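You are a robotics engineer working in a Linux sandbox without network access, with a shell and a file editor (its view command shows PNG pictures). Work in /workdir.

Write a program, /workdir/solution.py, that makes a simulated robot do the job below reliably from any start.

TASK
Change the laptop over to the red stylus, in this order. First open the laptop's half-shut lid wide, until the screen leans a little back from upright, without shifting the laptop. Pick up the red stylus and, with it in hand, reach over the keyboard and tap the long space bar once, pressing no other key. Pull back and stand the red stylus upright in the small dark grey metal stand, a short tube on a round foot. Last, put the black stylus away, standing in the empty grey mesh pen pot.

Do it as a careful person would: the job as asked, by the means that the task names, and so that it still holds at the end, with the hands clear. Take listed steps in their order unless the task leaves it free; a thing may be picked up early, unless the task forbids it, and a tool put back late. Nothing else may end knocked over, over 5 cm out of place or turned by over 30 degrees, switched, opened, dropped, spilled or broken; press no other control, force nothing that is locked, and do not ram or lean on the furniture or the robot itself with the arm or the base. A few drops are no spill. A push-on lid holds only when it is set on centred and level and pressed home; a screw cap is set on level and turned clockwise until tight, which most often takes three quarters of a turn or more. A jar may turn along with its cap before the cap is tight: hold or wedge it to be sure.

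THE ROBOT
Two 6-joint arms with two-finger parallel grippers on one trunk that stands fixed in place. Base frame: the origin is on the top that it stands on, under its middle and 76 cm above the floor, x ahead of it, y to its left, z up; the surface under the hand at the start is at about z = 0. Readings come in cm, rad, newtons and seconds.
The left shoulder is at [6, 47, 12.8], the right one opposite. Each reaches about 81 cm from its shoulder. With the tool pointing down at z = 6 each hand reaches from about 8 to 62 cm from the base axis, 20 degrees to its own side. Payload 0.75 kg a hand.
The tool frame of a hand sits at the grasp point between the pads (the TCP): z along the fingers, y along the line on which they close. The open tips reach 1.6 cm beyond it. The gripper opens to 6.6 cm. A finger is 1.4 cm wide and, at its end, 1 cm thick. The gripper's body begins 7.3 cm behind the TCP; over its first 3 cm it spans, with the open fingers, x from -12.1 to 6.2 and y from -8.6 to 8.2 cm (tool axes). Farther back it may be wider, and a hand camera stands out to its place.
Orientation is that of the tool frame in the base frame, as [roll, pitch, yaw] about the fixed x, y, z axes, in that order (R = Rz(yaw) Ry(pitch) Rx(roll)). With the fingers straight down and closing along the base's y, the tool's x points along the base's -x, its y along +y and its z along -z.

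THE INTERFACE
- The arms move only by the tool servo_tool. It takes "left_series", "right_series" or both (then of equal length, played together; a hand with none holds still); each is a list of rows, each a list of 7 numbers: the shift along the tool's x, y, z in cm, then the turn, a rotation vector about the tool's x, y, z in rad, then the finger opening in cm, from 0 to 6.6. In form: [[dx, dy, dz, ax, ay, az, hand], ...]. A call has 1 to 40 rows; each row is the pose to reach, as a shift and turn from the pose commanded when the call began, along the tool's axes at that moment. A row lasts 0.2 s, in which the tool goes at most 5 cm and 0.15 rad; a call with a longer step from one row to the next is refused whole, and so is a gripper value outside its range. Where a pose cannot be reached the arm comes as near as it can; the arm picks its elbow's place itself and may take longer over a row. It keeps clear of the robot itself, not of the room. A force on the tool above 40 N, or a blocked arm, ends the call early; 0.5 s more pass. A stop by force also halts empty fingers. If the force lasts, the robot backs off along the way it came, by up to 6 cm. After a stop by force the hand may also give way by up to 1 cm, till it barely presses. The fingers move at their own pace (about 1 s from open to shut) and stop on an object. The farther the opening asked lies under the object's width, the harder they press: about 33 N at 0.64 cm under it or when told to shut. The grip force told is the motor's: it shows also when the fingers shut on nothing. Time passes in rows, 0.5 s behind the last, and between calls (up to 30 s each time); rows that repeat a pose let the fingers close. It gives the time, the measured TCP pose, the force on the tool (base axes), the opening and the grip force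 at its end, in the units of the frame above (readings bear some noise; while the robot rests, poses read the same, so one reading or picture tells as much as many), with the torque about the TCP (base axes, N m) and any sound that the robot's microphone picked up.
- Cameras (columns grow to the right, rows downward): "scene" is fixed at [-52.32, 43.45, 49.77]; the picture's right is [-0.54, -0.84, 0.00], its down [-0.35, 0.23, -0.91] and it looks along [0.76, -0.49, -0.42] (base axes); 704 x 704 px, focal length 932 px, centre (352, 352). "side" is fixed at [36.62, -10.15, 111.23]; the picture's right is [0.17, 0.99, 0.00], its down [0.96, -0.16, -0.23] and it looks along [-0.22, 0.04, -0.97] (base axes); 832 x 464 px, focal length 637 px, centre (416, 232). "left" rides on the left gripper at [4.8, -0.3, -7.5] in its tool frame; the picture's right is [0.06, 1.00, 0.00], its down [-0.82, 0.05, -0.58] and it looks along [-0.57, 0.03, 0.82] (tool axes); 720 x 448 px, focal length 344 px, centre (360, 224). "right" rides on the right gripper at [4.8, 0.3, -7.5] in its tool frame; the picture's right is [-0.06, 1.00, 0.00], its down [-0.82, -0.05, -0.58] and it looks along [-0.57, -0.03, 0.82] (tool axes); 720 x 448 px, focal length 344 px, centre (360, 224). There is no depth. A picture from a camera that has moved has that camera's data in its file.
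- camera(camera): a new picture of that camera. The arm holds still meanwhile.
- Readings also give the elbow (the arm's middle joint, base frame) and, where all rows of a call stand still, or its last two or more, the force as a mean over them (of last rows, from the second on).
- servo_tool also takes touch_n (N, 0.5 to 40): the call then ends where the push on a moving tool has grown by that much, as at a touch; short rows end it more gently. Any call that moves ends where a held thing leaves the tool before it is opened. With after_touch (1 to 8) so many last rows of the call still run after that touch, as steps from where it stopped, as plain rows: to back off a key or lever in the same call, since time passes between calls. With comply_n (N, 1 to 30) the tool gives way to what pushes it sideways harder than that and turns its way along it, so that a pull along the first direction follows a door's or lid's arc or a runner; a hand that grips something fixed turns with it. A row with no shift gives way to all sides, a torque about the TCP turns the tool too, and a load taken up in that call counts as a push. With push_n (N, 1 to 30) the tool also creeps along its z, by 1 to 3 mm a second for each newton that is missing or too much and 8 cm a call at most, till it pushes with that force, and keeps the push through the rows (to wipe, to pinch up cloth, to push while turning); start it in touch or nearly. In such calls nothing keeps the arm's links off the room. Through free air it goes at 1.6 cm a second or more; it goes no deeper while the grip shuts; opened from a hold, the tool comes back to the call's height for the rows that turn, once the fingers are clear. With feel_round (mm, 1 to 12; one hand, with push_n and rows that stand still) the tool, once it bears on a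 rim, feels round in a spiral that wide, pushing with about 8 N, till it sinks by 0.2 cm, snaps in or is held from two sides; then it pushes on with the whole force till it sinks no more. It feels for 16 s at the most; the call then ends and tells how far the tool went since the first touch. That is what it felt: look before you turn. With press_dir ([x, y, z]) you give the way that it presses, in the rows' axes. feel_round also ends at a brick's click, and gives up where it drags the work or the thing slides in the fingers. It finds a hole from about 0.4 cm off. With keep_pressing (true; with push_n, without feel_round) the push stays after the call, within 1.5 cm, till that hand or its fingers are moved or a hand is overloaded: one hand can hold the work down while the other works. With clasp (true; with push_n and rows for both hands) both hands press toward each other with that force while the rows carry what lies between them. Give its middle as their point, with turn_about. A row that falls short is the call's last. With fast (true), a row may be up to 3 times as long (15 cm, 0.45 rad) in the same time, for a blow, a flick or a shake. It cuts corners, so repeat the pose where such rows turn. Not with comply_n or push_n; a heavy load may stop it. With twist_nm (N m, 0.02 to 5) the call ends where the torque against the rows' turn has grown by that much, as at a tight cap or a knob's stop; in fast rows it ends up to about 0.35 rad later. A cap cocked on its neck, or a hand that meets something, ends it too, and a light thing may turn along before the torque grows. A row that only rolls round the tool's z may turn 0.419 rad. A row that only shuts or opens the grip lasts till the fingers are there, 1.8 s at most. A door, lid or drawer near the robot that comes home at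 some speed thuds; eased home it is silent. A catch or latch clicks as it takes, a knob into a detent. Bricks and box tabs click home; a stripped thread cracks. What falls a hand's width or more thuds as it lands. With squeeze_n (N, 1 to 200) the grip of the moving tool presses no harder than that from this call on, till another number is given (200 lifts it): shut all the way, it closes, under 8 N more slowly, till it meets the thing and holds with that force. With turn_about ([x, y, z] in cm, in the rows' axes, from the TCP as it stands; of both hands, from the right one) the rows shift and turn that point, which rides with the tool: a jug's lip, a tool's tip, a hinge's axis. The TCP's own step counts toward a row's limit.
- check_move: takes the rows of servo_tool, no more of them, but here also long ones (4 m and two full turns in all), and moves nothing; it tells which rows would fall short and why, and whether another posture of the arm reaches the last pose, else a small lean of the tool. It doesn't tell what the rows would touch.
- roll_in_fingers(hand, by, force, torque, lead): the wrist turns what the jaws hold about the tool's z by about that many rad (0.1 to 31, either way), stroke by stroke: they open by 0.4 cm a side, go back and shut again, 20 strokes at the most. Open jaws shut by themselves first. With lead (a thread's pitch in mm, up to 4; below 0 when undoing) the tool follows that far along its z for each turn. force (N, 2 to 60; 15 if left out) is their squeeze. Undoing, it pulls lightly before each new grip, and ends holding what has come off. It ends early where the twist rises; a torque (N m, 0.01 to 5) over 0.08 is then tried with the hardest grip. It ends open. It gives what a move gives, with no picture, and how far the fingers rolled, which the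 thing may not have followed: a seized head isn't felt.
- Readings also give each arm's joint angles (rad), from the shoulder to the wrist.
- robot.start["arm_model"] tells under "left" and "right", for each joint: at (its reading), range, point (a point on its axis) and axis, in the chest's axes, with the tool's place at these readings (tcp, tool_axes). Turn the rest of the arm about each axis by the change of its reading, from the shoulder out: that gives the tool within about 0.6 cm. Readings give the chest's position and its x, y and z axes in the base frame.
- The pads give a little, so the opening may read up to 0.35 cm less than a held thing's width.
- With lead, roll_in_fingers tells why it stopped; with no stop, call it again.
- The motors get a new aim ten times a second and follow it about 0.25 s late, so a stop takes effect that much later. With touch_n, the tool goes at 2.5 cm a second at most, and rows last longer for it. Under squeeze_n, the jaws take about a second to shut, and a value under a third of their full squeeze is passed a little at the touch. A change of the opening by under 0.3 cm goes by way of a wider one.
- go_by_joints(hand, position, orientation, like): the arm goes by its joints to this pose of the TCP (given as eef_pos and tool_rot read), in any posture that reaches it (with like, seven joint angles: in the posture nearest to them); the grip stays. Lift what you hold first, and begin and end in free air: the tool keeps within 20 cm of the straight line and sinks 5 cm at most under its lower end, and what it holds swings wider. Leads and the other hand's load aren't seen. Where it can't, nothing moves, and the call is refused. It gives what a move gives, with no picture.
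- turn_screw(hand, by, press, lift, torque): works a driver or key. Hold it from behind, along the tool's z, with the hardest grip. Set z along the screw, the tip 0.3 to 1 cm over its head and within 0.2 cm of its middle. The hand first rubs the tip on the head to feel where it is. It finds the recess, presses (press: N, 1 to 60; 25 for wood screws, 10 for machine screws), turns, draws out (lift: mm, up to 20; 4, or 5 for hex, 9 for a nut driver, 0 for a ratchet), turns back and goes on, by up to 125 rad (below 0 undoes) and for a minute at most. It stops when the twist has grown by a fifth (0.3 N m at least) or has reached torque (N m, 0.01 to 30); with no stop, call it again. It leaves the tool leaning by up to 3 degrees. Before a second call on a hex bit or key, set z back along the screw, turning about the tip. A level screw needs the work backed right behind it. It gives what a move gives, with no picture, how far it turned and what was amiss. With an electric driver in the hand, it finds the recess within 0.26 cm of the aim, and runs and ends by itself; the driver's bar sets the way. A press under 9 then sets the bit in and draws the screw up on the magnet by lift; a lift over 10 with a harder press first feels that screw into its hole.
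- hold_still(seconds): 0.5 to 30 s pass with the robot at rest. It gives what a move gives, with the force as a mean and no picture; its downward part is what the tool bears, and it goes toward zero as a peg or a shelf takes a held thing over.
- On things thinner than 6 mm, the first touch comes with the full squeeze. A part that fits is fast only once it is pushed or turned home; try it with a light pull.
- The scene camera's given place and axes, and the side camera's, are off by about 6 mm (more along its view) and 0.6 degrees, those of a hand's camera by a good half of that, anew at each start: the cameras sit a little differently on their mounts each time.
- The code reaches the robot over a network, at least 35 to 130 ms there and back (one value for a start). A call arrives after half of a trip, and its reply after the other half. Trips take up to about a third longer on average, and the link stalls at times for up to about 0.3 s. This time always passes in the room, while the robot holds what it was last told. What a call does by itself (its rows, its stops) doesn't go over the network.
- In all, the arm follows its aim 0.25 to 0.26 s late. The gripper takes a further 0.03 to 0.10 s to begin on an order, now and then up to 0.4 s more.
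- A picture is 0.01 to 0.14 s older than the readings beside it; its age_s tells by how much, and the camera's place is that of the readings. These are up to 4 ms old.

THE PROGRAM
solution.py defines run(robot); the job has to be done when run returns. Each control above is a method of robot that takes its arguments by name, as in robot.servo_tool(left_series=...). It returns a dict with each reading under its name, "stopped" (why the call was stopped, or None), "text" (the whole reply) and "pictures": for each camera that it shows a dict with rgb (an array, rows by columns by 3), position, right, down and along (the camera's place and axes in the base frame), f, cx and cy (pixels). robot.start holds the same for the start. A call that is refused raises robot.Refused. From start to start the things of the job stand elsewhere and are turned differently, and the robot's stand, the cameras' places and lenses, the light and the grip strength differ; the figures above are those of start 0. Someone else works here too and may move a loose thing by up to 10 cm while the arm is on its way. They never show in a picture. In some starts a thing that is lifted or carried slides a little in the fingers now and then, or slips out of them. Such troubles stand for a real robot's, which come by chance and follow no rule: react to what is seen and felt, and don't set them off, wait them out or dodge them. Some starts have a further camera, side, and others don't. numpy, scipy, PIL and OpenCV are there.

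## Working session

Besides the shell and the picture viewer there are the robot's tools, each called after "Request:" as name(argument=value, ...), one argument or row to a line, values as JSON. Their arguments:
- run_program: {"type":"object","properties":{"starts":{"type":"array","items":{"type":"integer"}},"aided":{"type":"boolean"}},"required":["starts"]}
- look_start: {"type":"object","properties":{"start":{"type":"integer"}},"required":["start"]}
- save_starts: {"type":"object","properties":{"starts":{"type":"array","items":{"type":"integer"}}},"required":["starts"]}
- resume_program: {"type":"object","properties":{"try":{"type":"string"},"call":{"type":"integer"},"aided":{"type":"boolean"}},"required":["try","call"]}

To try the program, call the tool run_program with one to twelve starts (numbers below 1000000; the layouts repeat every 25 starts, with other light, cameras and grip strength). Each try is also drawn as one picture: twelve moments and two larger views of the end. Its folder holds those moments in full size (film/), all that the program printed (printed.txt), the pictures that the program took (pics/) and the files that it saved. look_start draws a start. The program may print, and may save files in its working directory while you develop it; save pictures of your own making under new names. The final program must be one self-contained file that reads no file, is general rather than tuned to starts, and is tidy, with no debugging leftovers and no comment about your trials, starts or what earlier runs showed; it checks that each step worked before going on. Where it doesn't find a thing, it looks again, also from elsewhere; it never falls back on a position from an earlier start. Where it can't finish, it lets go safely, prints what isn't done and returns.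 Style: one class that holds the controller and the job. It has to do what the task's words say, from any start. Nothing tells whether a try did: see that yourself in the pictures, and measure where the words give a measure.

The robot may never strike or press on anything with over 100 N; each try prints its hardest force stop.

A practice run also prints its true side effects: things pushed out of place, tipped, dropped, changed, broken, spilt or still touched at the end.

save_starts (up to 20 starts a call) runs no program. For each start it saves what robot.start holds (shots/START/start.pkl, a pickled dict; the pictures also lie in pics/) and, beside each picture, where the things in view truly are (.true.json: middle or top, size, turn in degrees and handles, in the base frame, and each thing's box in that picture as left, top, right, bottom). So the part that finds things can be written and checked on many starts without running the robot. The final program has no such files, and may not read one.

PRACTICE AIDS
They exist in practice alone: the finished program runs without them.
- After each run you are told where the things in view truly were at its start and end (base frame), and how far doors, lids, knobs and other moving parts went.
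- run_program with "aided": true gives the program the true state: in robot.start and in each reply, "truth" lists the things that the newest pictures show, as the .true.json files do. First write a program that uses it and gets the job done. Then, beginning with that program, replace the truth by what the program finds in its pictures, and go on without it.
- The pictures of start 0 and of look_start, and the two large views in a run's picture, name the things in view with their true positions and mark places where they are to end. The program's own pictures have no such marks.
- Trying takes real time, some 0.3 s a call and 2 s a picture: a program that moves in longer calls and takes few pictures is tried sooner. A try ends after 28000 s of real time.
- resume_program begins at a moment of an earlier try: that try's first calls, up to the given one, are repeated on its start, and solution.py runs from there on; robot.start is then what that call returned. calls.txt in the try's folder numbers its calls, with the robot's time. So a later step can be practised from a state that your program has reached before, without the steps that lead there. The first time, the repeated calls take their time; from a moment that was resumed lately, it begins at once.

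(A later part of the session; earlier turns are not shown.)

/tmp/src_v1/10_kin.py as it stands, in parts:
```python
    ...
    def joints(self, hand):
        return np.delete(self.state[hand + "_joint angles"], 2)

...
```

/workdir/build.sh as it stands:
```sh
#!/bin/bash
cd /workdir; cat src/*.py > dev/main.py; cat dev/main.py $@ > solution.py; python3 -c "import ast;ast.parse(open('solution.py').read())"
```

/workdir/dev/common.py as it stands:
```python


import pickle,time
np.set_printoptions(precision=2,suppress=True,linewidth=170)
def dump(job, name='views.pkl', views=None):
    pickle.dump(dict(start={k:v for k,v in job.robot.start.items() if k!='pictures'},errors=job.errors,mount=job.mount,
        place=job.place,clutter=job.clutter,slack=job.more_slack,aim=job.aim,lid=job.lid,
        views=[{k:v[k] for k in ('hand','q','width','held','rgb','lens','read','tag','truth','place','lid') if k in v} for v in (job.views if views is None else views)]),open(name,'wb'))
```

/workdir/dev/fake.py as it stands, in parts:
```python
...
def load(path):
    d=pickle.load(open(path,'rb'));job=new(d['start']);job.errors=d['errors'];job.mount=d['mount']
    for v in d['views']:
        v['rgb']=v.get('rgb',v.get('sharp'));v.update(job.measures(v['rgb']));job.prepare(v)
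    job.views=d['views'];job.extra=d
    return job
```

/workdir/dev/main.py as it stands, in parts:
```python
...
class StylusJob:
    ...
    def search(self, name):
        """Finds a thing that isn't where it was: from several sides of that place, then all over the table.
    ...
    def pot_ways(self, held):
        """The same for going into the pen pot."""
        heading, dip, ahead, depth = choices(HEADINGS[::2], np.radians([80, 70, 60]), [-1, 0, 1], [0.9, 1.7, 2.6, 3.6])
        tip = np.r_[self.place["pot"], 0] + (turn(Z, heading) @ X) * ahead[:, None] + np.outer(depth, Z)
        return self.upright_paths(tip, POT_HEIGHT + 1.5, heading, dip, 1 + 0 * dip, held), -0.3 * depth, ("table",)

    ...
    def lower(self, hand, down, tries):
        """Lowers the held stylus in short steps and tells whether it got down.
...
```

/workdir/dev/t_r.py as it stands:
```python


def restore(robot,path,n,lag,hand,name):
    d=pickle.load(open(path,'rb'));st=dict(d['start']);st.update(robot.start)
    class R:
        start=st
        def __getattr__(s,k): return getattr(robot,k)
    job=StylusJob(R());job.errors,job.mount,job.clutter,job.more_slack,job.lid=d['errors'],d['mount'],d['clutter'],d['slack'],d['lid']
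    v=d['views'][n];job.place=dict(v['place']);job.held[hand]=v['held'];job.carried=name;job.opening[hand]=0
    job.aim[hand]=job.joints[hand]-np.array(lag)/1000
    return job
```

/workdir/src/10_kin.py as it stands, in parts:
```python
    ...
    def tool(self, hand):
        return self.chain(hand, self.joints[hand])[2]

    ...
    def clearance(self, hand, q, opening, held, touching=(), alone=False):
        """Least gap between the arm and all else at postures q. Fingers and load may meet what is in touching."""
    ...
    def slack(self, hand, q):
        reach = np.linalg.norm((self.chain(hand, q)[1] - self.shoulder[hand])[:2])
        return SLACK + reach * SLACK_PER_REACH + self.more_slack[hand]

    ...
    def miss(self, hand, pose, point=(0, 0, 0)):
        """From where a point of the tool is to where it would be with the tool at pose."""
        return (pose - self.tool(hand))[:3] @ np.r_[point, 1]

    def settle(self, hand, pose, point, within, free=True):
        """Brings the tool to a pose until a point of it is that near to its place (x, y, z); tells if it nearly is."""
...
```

View /workdir/runs/032_start413/film.png

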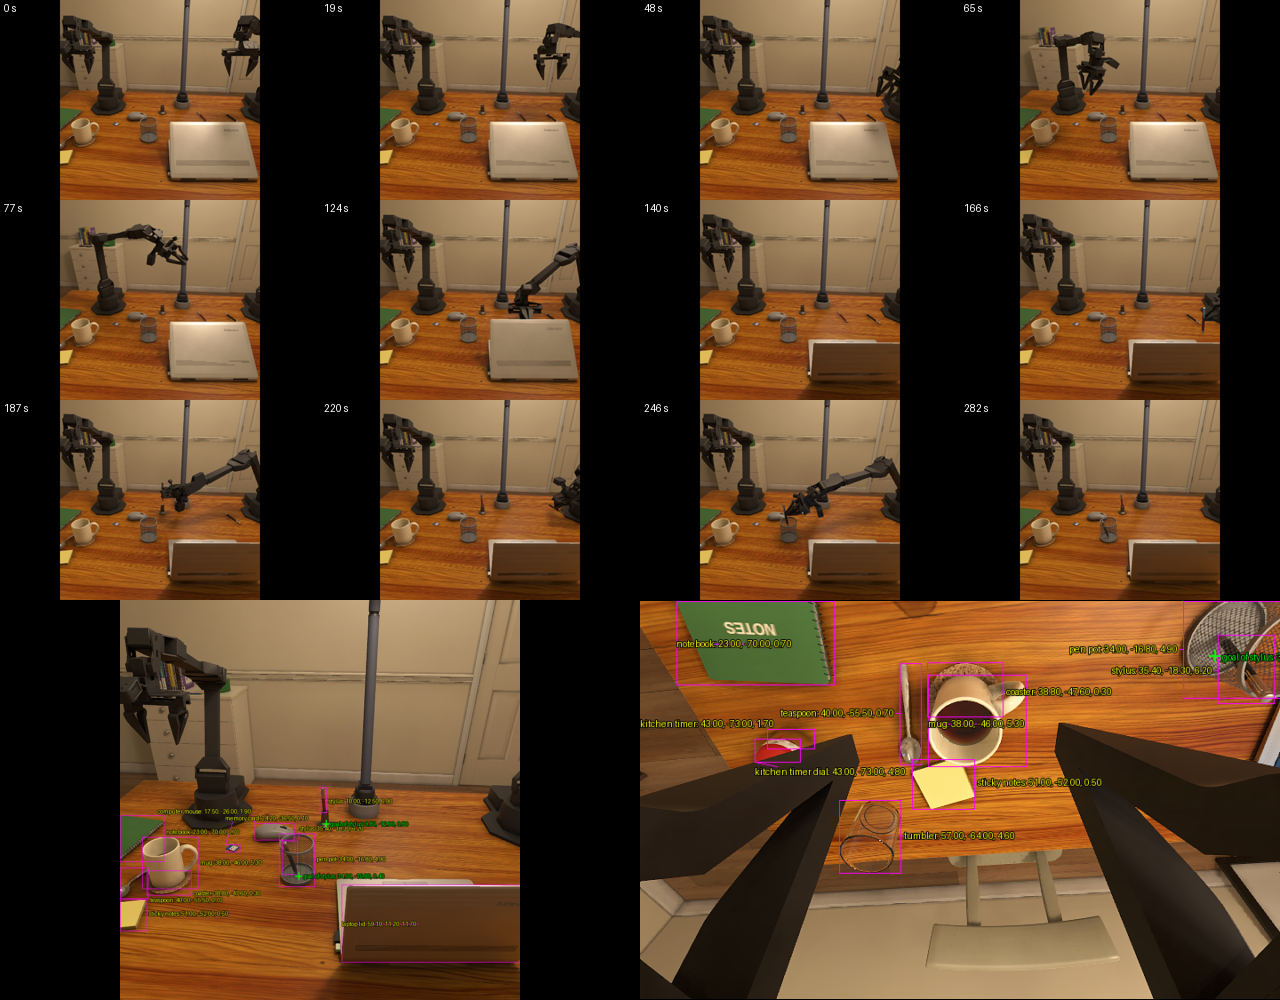

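```bash
cd /workdir && cat dev/t_r1.py; cat > dev/t_r2.py <<'E'


def run(robot):
    job=restore(robot,'/workdir/runs/032_start413/steps.pkl',33,[-3,5,22,8,-5,-8],'left','black')
    hand='left';job.place['pot']=np.array([34.15,-16.6]);job.stowed.add('red')
    path=job.pot_ways(job.held[hand])[0][187];tip=job.held[hand][:3,3]
    g=job.glide;st={}
    note=job.note
    def note2(r): st.update(r);note(r)
    job.note=note2
    def glide(h,*p,**k):
        r=g(h,*p,**k);q=job.joints[h]
        print(r,'z %.2f'%(job.tool(h)@job.held[h])[2,3],'miss',job.miss(h,p[-1],tip),'lag',np.round(1000*(q-job.aim[h])),'band',np.round(1000*job.slack(h,q)[:,1:3].T).tolist(),'gap %.1f'%job.clearance(h,q,0.8,job.held[h],('table',)),st['stopped'],'out of reach' in st['text'])
        return r
    job.glide=glide
    for i in range(4):
        print('result',job.lower(hand,path[3],1))
        job.glide(hand,path[1]);job.settle(hand,path[2],tip,(.4,.4,.3))
E
./build.sh dev/common.py dev/t_r.py dev/t_r2.py
```

```text
def run(robot):
    job=restore(robot,*WHERE);h=WHERE[3];f=open('log.txt','w');rng=np.random.default_rng(SEED)
    def L(*a): print(*a,file=f,flush=True)
    def tipz(): return (job.tool(h)@job.held[h])[2,3]
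    gl=job.glide;hist=[]
    def g2(hand,*p,**k):
        if len(p)==2: hist.append('%.2f%s'%(tipz(),job.miss(h,last[0],job.held[h][:3,3])[:2]))
        last[0]=p[-1];return gl(hand,*p,**k)
    last=[None];job.glide=g2
    for trial in range(14):
        a=rng.uniform(0,6.3);e=rng.uniform(0,.5)*np.array([np.cos(a),np.sin(a),0])
        job.glide(h,shifted(job.tool(h),(7-tipz())*Z),step=.6);job.glide(h,job.stand_ways(job.held[h])[0][PLAN][2])
        v=job.look(h);job.measure_held(v);job.find('stand',[v],job.place['stand']);st=job.place['stand'].copy()
        paths,_,touch=job.stand_ways(job.held[h])
        if job.rate(h,paths[PLAN][None,1:],LOOSE,job.held[h],touch,margin=.1)[0]<0: L('no room');break
        above,low=shifted(paths[PLAN][2:4],e)
        job.settle(h,above,job.held[h][:3,3],(.12,.12,.3));hist.clear()
        ok=job.lower(h,low,6)
        L(trial,e[:2],ok,*hist,'end %.2f'%tipz(),'stand',st,'held',job.held[h][:3,3],'%.1f'%np.degrees(np.arcsin(job.held[h][2,0])))
```

Request:
resume_program(
  try="032_start413",
  call=198,
)

```text
start 413: the program ran to its end; ended at 309 s after 64 calls; force stops 0; side effects: stylus is still touched; picture: runs/033_start413/film.png
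truly, at the start (base frame, cm): laptop lid middle [47.2, 10.2, 7.8], turned to 35.0 degrees (shut 0.0, open 105.0); stylus middle [13.2, 11.5, 0.5], turned -158.0 degrees; space bar middle [44.5, 12.3, 1.1], slid to -0.0 (shut 0.0, open 0.1); stylus stand top [9.8, -12.0, 0.8], turned 100.0 degrees; stylus middle [13.1, 29.2, 0.5], turned 28.0 degrees; pens top [34.0, -16.8, 0.4], turned 82.0 degrees; mug middle [38.0, -46.0, 5.3], turned 115.0 degrees; coaster middle [38.8, -47.6, 0.3], turned -90.0 degrees; memory card middle [24.2, -36.5, 0.1], turned -20.0 degrees; teaspoon middle [40.0, -55.5, 0.7], turned -6.0 degrees; trackpad middle [38.5, 9.4, 0.8], slid to -0.0 (shut 0.0, open 0.1); laptop middle [45.0, 10.0, 0.7], turned -85.0 degrees; sticky notes middle [51.0, -52.0, 0.5], turned -76.0 degrees; computer mouse middle [17.5, -26.0, 1.9], turned 6.0 degrees; notebook middle [23.0, -70.0, 0.7], turned -98.0 degrees; kitchen timer dial middle [43.0, -73.0, 4.8], turned to 0.0 degrees (shut 0.0, open 355.0)
truly, at the end (base frame, cm): laptop lid middle [59.1, 11.2, 11.7], turned to 103.7 degrees (shut 0.0, open 105.0); stylus middle [9.9, -12.6, 6.8], turned -90.0 degrees; space bar middle [44.5, 12.3, 1.1], slid to -0.0 (shut 0.0, open 0.1); stylus stand top [9.8, -12.0, 0.8], turned 100.0 degrees; stylus middle [34.3, -17.6, 16.7], turned -80.0 degrees; pens top [34.0, -16.8, 0.4], turned 82.0 degrees; pen pot middle [34.0, -16.8, 4.9], turned 82.0 degrees; computer mouse middle [17.5, -26.0, 1.9], turned 6.0 degrees; memory card middle [52.5, -5.2, 0.9], turned 5.0 degrees; backslash key middle [51.5, -2.3, 1.2], slid to -0.0 (shut 0.0, open 0.1); memory card middle [24.2, -36.5, 0.1], turned -20.0 degrees; flash drive middle [55.2, -5.3, 0.9], turned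 5.0 degrees; stylus stand middle [9.8, -12.0, 2.5], turned 100.0 degrees; mug middle [38.0, -46.0, 5.3], turned 115.0 degrees; trackpad middle [38.5, 9.4, 0.8], slid to -0.0 (shut 0.0, open 0.1); laptop middle [45.0, 10.0, 0.7], turned -85.0 degrees
truly, parts that move: laptop lid turns from 0 (shut) to 105 (open) degrees: 35 at the start, 35 to 103.7 on the way, 103.7 at the end; space bar slides from 0 (shut) to 1 (open) mm: -0 at the start, -0 to -0 on the way, -0 at the end; trackpad slides from 0 (shut) to 1 (open) mm: -0 at the start, -0 to -0 on the way, -0 at the end; kitchen timer dial turns from 0 (shut) to 355 (open) degrees: 0 at the start, 0 to 0 on the way, 0 at the end; backslash key slides from 0 (shut) to 1 (open) mm: -0 at the start, -0 to -0 on the way, -0 at the end
] band [[5.0, 50.0], [-0.0, 20.0]] gap 5.0 None False
True z 10.80 miss [ 0.13 -0.04  0.5 ] lag [  1.  43.  25.   2. -14.  -6.] band [[5.0, 50.0], [2.0, 20.0]] gap 3.4 None False
True z 10.96 miss [ 0.12 -0.07  0.34] lag [  3.   2.  37.   6. -17. -11.] band [[4.0, 50.0], [2.0, 22.0]] gap 3.4 None False
True z 11.06 miss [ 0.03 -0.07  0.24] lag [  1.   3.  30.   9. -12. -14.] band [[4.0, 51.0], [2.0, 24.0]] gap 3.6 None False
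True z 10.26 miss [ 0.   -0.08  0.23] lag [ 1.  7.  1. -2.  8.  1.] band [[4.0, 51.0], [2.0, 24.0]] gap 3.3 None False
True z 9.78 miss [-0.18 -0.02  0.13] lag [  1.  49.  11.  -8. -10.   7.] band [[4.0, 51.0], [2.0, 24.0]] gap 3.1 None False
True z 8.99 miss [-0.14 -0.08  0.35] lag [-1.  4. 13.  3. -7. -5.] band [[4.0, 51.0], [2.0, 24.0]] gap 3.1 None False
True z 8.14 miss [ 0.06 -0.13  0.62] lag [ -3.   3.  23.   3. -12.  -4.] band [[4.0, 50.0], [2.0, 24.0]] gap 3.0 None False
True z 8.10 miss [ 0.19 -0.1   0.09] lag [ -1.  -1.  35.   3. -15.  -6.] band [[4.0, 50.0], [2.0, 24.0]] gap 3.0 None False
True z 7.16 miss [ 0.1  -0.01  0.46] lag [-0.  7. 11.  4. -4. -9.] band [[4.0, 51.0], [2.0, 24.0]] gap 2.7 None False
True z 6.84 miss [ 0.15 -0.03  0.2 ] lag [ 1.  6.  8.  6.  1. -3.] band [[4.0, 51.0], [2.0, 24.0]] gap 2.7 None False
True z 6.01 miss [0.06 0.01 0.46] lag [ -0.   9.   6.  10.  -1. -10.] band [[4.0, 51.0], [2.0, 24.0]] gap 2.5 None False
True z 5.64 miss [-0.1  -0.09  0.26] lag [ -1.   9.  11.  15.  -4. -18.] band [[4.0, 50.0], [2.0, 24.0]] gap 2.5 None False
True z 4.93 miss [ 0.08 -0.03  0.39] lag [ -2.   7.   8.  12.  -1. -18.] band [[4.0, 51.0], [2.0, 24.0]] gap 2.1 None False
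True z 4.38 miss [ 0.02 -0.1   0.36] lag [-3.  7.  6. 10.  2. -6.] band [[4.0, 51.0], [2.0, 24.0]] gap 1.6 None False
True z 3.52 miss [ 0.13 -0.07  0.65] lag [-2. 14. -0. -4.  7.  2.] band [[4.0, 51.0], [2.0, 24.0]] gap 0.8 None False
True z 3.50 miss [0.08 0.16 0.1 ] lag [-0. 54.  1.  8. -2. -8.] band [[4.0, 51.0], [2.0, 24.0]] gap 0.7 None False
result True
True z 12.95 miss [ 0.02 -0.03  0.35] lag [  2.   1.  42.   9. -23. -13.] band [[3.0, 51.0], [2.0, 26.0]] gap 4.6 None False
True z 10.79 miss [-0.   -0.1   0.51] lag [ 0.  5.  7.  4.  3. -7.] band [[3.0, 51.0], [3.0, 26.0]] gap 3.5 None False
True z 11.64 miss [-0.28 -0.04 -0.34] lag [ -6.  39.  42.   9. -16. -15.] band [[3.0, 48.0], [3.0, 28.0]] gap 3.6 None False
True z 11.03 miss [-0.07 -0.13  0.27] lag [ -5.   0.  41.   9. -19. -13.] band [[3.0, 48.0], [3.0, 30.0]] gap 3.5 None False
```

```bash
cd /workdir && grep -c . runs/033_start413/printed.txt; grep result runs/033_start413/printed.txt; grep -o 'miss \[[^]]*\]' runs/033_start413/printed.txt | tr -d '[]' | awk '{print $4}' | sort -n | tr '\n' ' '; echo; head -34 runs/033_start413/printed.txt | cut -c1-130
```

```text
68
result True
result True
result True
result True
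-0.35 -0.34 -0.1 -0.06 0.01 0.02 0.02 0.05 0.06 0.07 0.07 0.09 0.1 0.1 0.1 0.1 0.13 0.13 0.13 0.15 0.15 0.17 0.2 0.2 0.2 0.21 0.21 0.21 0.22 0.22 0.23 0.24 0.24 0.24 0.24 0.26 0.27 0.28 0.28 0.28 0.29 0.3 0.31 0.34 0.35 0.35 0.35 0.35 0.36 0.36 0.38 0.39 0.39 0.42 0.43 0.46 0.46 0.49 0.5 0.51 0.52 0.62 0.62 0.65 
True z 10.42 miss [0.07 0.1  0.31] lag [-2. 10. -1.  0.  5. -2.] band [[6.0, 50.0], [-2.0, 19.0]] gap 3.2 None False
True z 9.89 miss [0.22 0.17 0.24] lag [ 1. 53.  2. -1.  2.  0.] band [[5.0, 50.0], [-2.0, 19.0]] gap 3.0 None False
True z 9.59 miss [ 0.02  0.09 -0.06] lag [ 3. 51.  1. -2.  3.  3.] band [[5.0, 50.0], [-2.0, 19.0]] gap 3.1 None False
True z 8.64 miss [-0.15  0.09  0.3 ] lag [ 2.  9.  4.  0. -4. -2.] band [[5.0, 50.0], [-2.0, 19.0]] gap 2.9 None False
True z 7.99 miss [-0.13 -0.01  0.36] lag [  0.  12.   7.   3.  -2. -10.] band [[5.0, 50.0], [-2.0, 19.0]] gap 2.8 None False
True z 7.32 miss [-0.07 -0.08  0.43] lag [ -4.  12.  13.  10.  -4. -14.] band [[5.0, 50.0], [-2.0, 19.0]] gap 2.8 None False
True z 6.94 miss [0.18 0.05 0.22] lag [-4.  7. 17.  7. -7. -6.] band [[5.0, 50.0], [-2.0, 19.0]] gap 2.7 None False
True z 6.08 miss [-0.   -0.04  0.49] lag [ -3.   5.  15.  10.  -9. -11.] band [[5.0, 50.0], [-2.0, 19.0]] gap 2.6 None False
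True z 6.07 miss [ 0.23  0.12 -0.1 ] lag [ -1.   3.  24.   6.  -9. -11.] band [[5.0, 50.0], [-2.0, 19.0]] gap 2.5 None False
True z 5.03 miss [-0.09 -0.09  0.35] lag [  1.   7.   7.  12.   1. -11.] band [[5.0, 50.0], [-2.0, 19.0]] gap 2.2 None False
True z 4.69 miss [-0.27 -0.01  0.1 ] lag [-5.  8.  8.  7.  3. -8.] band [[5.0, 50.0], [-2.0, 19.0]] gap 1.9 None False
True z 3.98 miss [0.1  0.13 0.21] lag [ -2.   8.   3.  10.  -0. -14.] band [[5.0, 50.0], [-2.0, 19.0]] gap 1.2 None False
True z 3.32 miss [0.14 0.04 0.28] lag [ -2.   8.   4.  15.   4. -15.] band [[5.0, 50.0], [-2.0, 19.0]] gap 0.6 None False
result True
True z 13.23 miss [0.09 0.1  0.07] lag [  1.   5.  25.   4. -11.  -8.] band [[5.0, 50.0], [-2.0, 21.0]] gap 4.7 None False
True z 11.13 miss [-0.1   0.07  0.17] lag [  0.  50.   7.   8.  -3. -10.] band [[5.0, 50.0], [-0.0, 21.0]] gap 3.5 None False
True z 10.49 miss [-0.04  0.09  0.06] lag [-2. 48.  8.  2. -6. -3.] band [[5.0, 50.0], [-0.0, 21.0]] gap 3.2 None False
True z 9.62 miss [0.12 0.18 0.35] lag [-0. 12.  1.  3.  1. -2.] band [[5.0, 50.0], [-0.0, 21.0]] gap 3.0 None False
True z 9.15 miss [-0.14  0.01  0.24] lag [-1. 56. -2.  4.  6. -3.] band [[5.0, 50.0], [-0.0, 21.0]] gap 3.0 None False
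True z 8.59 miss [-0.15 -0.03  0.22] lag [-5. 53.  3.  6.  3. -5.] band [[5.0, 50.0], [-0.0, 21.0]] gap 3.0 None False
True z 8.10 miss [ 0.02 -0.02  0.13] lag [ -4.  47.  18.  11.  -8. -15.] band [[5.0, 50.0], [-0.0, 21.0]] gap 2.9 None False
True z 7.36 miss [0.21 0.07 0.29] lag [ -2.   7.  27.  12. -14. -16.] band [[5.0, 50.0], [-0.0, 21.0]] gap 2.7 None False
True z 6.45 miss [-0.14 -0.16  0.62] lag [ 1. 10.  9.  8. -1. -9.] band [[5.0, 50.0], [-0.0, 21.0]] gap 2.7 None False
True z 5.98 miss [-0.05 -0.11  0.52] lag [ -4.  10.  16.   5.  -7. -10.] band [[5.0, 50.0], [-0.0, 21.0]] gap 2.6 None False
True z 5.64 miss [ 0.04 -0.1   0.28] lag [-4.  7. 23.  1. -6. -6.] band [[5.0, 50.0], [-0.0, 21.0]] gap 2.6 None False
True z 5.14 miss [0.05 0.08 0.2 ] lag [-3.  9.  1.  2.  3. -6.] band [[5.0, 50.0], [-0.0, 21.0]] gap 2.3 None False
True z 4.66 miss [ 0.13 -0.03  0.1 ] lag [-2.  8.  5.  3.  7. -9.] band [[5.0, 50.0], [-0.0, 21.0]] gap 1.8 None False
True z 3.93 miss [0.15 0.02 0.24] lag [ -1.   4.  12.  10.  -4. -10.] band [[5.0, 50.0], [-0.0, 21.0]] gap 1.1 None False
True z 3.58 miss [-0.17  0.25  0.02] lag [-0. 11. 16.  4. -3. -1.] band [[5.0, 50.0], [-0.0, 21.0]] gap 0.9 None False
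result True
True z 13.25 miss [-0.17 -0.01  0.05] lag [ -2.  52.  21.  11.  -9. -12.] band [[5.0, 51.0], [-0.0, 21.0]] gap 4.7 None False
True z 11.29 miss [0.01 0.2  0.01] lag [-3. 53. -1.  3. -0. -3.] band [[5.0, 51.0], [-0.0, 21.0]] gap 3.4 None False
True z 10.55 miss [-0.02  0.06  0.15] lag [-2. 51.  8.  7. -5. -9.] band [[5.0, 51.0], [-0.0, 21.0]] gap 3.3 None False
True z 9.72 miss [0.12 0.14 0.39] lag [-0. 14. -4. -1.  5. -3.] band [[5.0, 51.0], [-0.0, 21.0]] gap 3.0 None False
```

```bash
cd /workdir && ./build.sh && cd dev && python3 - <<'E'
import glob,re,pickle,numpy as np
L=pickle.load(open('layouts.pkl','rb'));seen=set();worst=[]
for f in sorted(glob.glob('../runs/0*_start*/log.txt')):
    s=int(re.search(r'start(\d+)',f).group(1));t=open(f).read();d=L[s%25]
    truth={'red':d['sty'][0][:2],'black':d['sty'][1][:2],'stand':d['stand'],'pot':d['pot']}
    for n,p in truth.items():
        m=re.search(r'find %s v0,1,2,3 -> True \[\s*(\S+)\s+([^\s\]]+)'%n,t)
        if m:
            seen.add(s);worst.append((np.hypot(float(m.group(1))-p[0],float(m.group(2))-p[1]),f[8:-8],n))
print(len(seen),'starts');print([(round(a,2),b,c) for a,b,c in sorted(worst)[::-1][:8]])
E
grep -l "search" ../runs/0*/log.txt | tr '\n' ' '
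```

```text
70 starts
[(np.float64(1.37), '008_start5', 'pot'), (np.float64(1.33), '032_start405', 'pot'), (np.float64(1.33), '022_start105', 'pot'), (np.float64(1.27), '008_start5', 'stand'), (np.float64(1.23), '032_start405', 'stand'), (np.float64(1.22), '022_start105', 'stand'), (np.float64(1.14), '031_start321', 'pot'), (np.float64(1.08), '025_start119', 'black')]
../runs/014_start2/log.txt ../runs/014_start9/log.txt ../runs/015_start45/log.txt ../runs/015_start47/log.txt ../runs/016_start47/log.txt ../runs/025_start116/log.txt ../runs/025_start118/log.txt ../runs/025_start119/log.txt ../runs/025_start121/log.txt ../runs/025_start140/log.txt ../runs/026_start148/log.txt ../runs/026_start150/log.txt ../runs/026_start152/log.txt ../runs/026_start158/log.txt ../runs/026_start161/log.txt ../runs/026_start163/log.txt ../runs/027_start225/log.txt 
```

```bash
cd /workdir && ./build.sh && cmp solution.py dev/main.py && wc -l solution.py && awk 'length>120' solution.py; (python3 -m pyflakes solution.py 2>&1 || true) | head; grep -n "open(\|pickle\|print(\|truth\|import " solution.py; grep -n "#" solution.py | cut -c1-150; md5sum solution.py
```

```text
1333 solution.py
python3.13: No module named pyflakes
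7:import itertools
8:from functools import partial
10:import cv2
11:import numpy as np
12:from scipy import ndimage
13:from scipy.spatial.transform import Rotation
1300:            print(f"Trying to {words}: {trouble}.")
1329:        print("Not done: " + "; ".join(steps) + "." if steps else "All steps are done.")
18:# How often in a row a step may fail before the job is given up.
21:# The arm: upper arm (with its offset), forearm, wrist to TCP, and the posture to wait in.
25:# Where each joint rests against its aim after its angle has grown and after it has shrunk; more per cm of reach.
31:# The things. A stylus from its tip: end of the cone, start of the clip, start of the cap, length; its radius.
35:# The laptop in its own frame: origin under the middle of its base, x toward the hinge.
39:# The contrast along its outline from which a thing counts as found.
42:# The colour measure that marks each stylus's barrel.
46:# The angle to which the lid is pushed, and from which it counts as wide open.
48:# Ways to take a lying stylus: the fingers' tilt (degrees), how far behind its tip, and whether it points backward.
52:# The gripper in its tool frame. Balls are (x, y, z, radius); a finger's y counts from its pad.
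55:# About where the hand's camera sits, and a line of its sight that passes the fingers and a held stylus.
66:# The robot's fixed parts as upright or leaning rods: (one end, other end, radius).
70:# The part of the table that is searched (x and y ranges), and how tall other things on it may be.
74:# Survey poses of the left hand, mirrored for the right: TCP, heading and tilt (degrees).
174:        # Per arm: 6 joint offsets, tilt (2) and shift (3) of its foot, turn (3) and shift (3) of its camera.
187:    # ------------------------------------------------------------------ kinematics
237:    # ------------------------------------------------------------------ clearance
291:    # ------------------------------------------------------------------ motion
474:    # ------------------------------------------------------------------ pictures and calibration
649:    # ------------------------------------------------------------------ finding things
865:        # A cap that still ends where it did speaks against any change that would take its end elsewhere.
919:        # What stands freely is not much taller than it is wide.
999:    # ------------------------------------------------------------------ ways to do each step
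1070:    # ------------------------------------------------------------------ handling a stylus
1225:    # ------------------------------------------------------------------ the steps
2533ef6dc8b799ddb5a34d2899662ff8  solution.py
```

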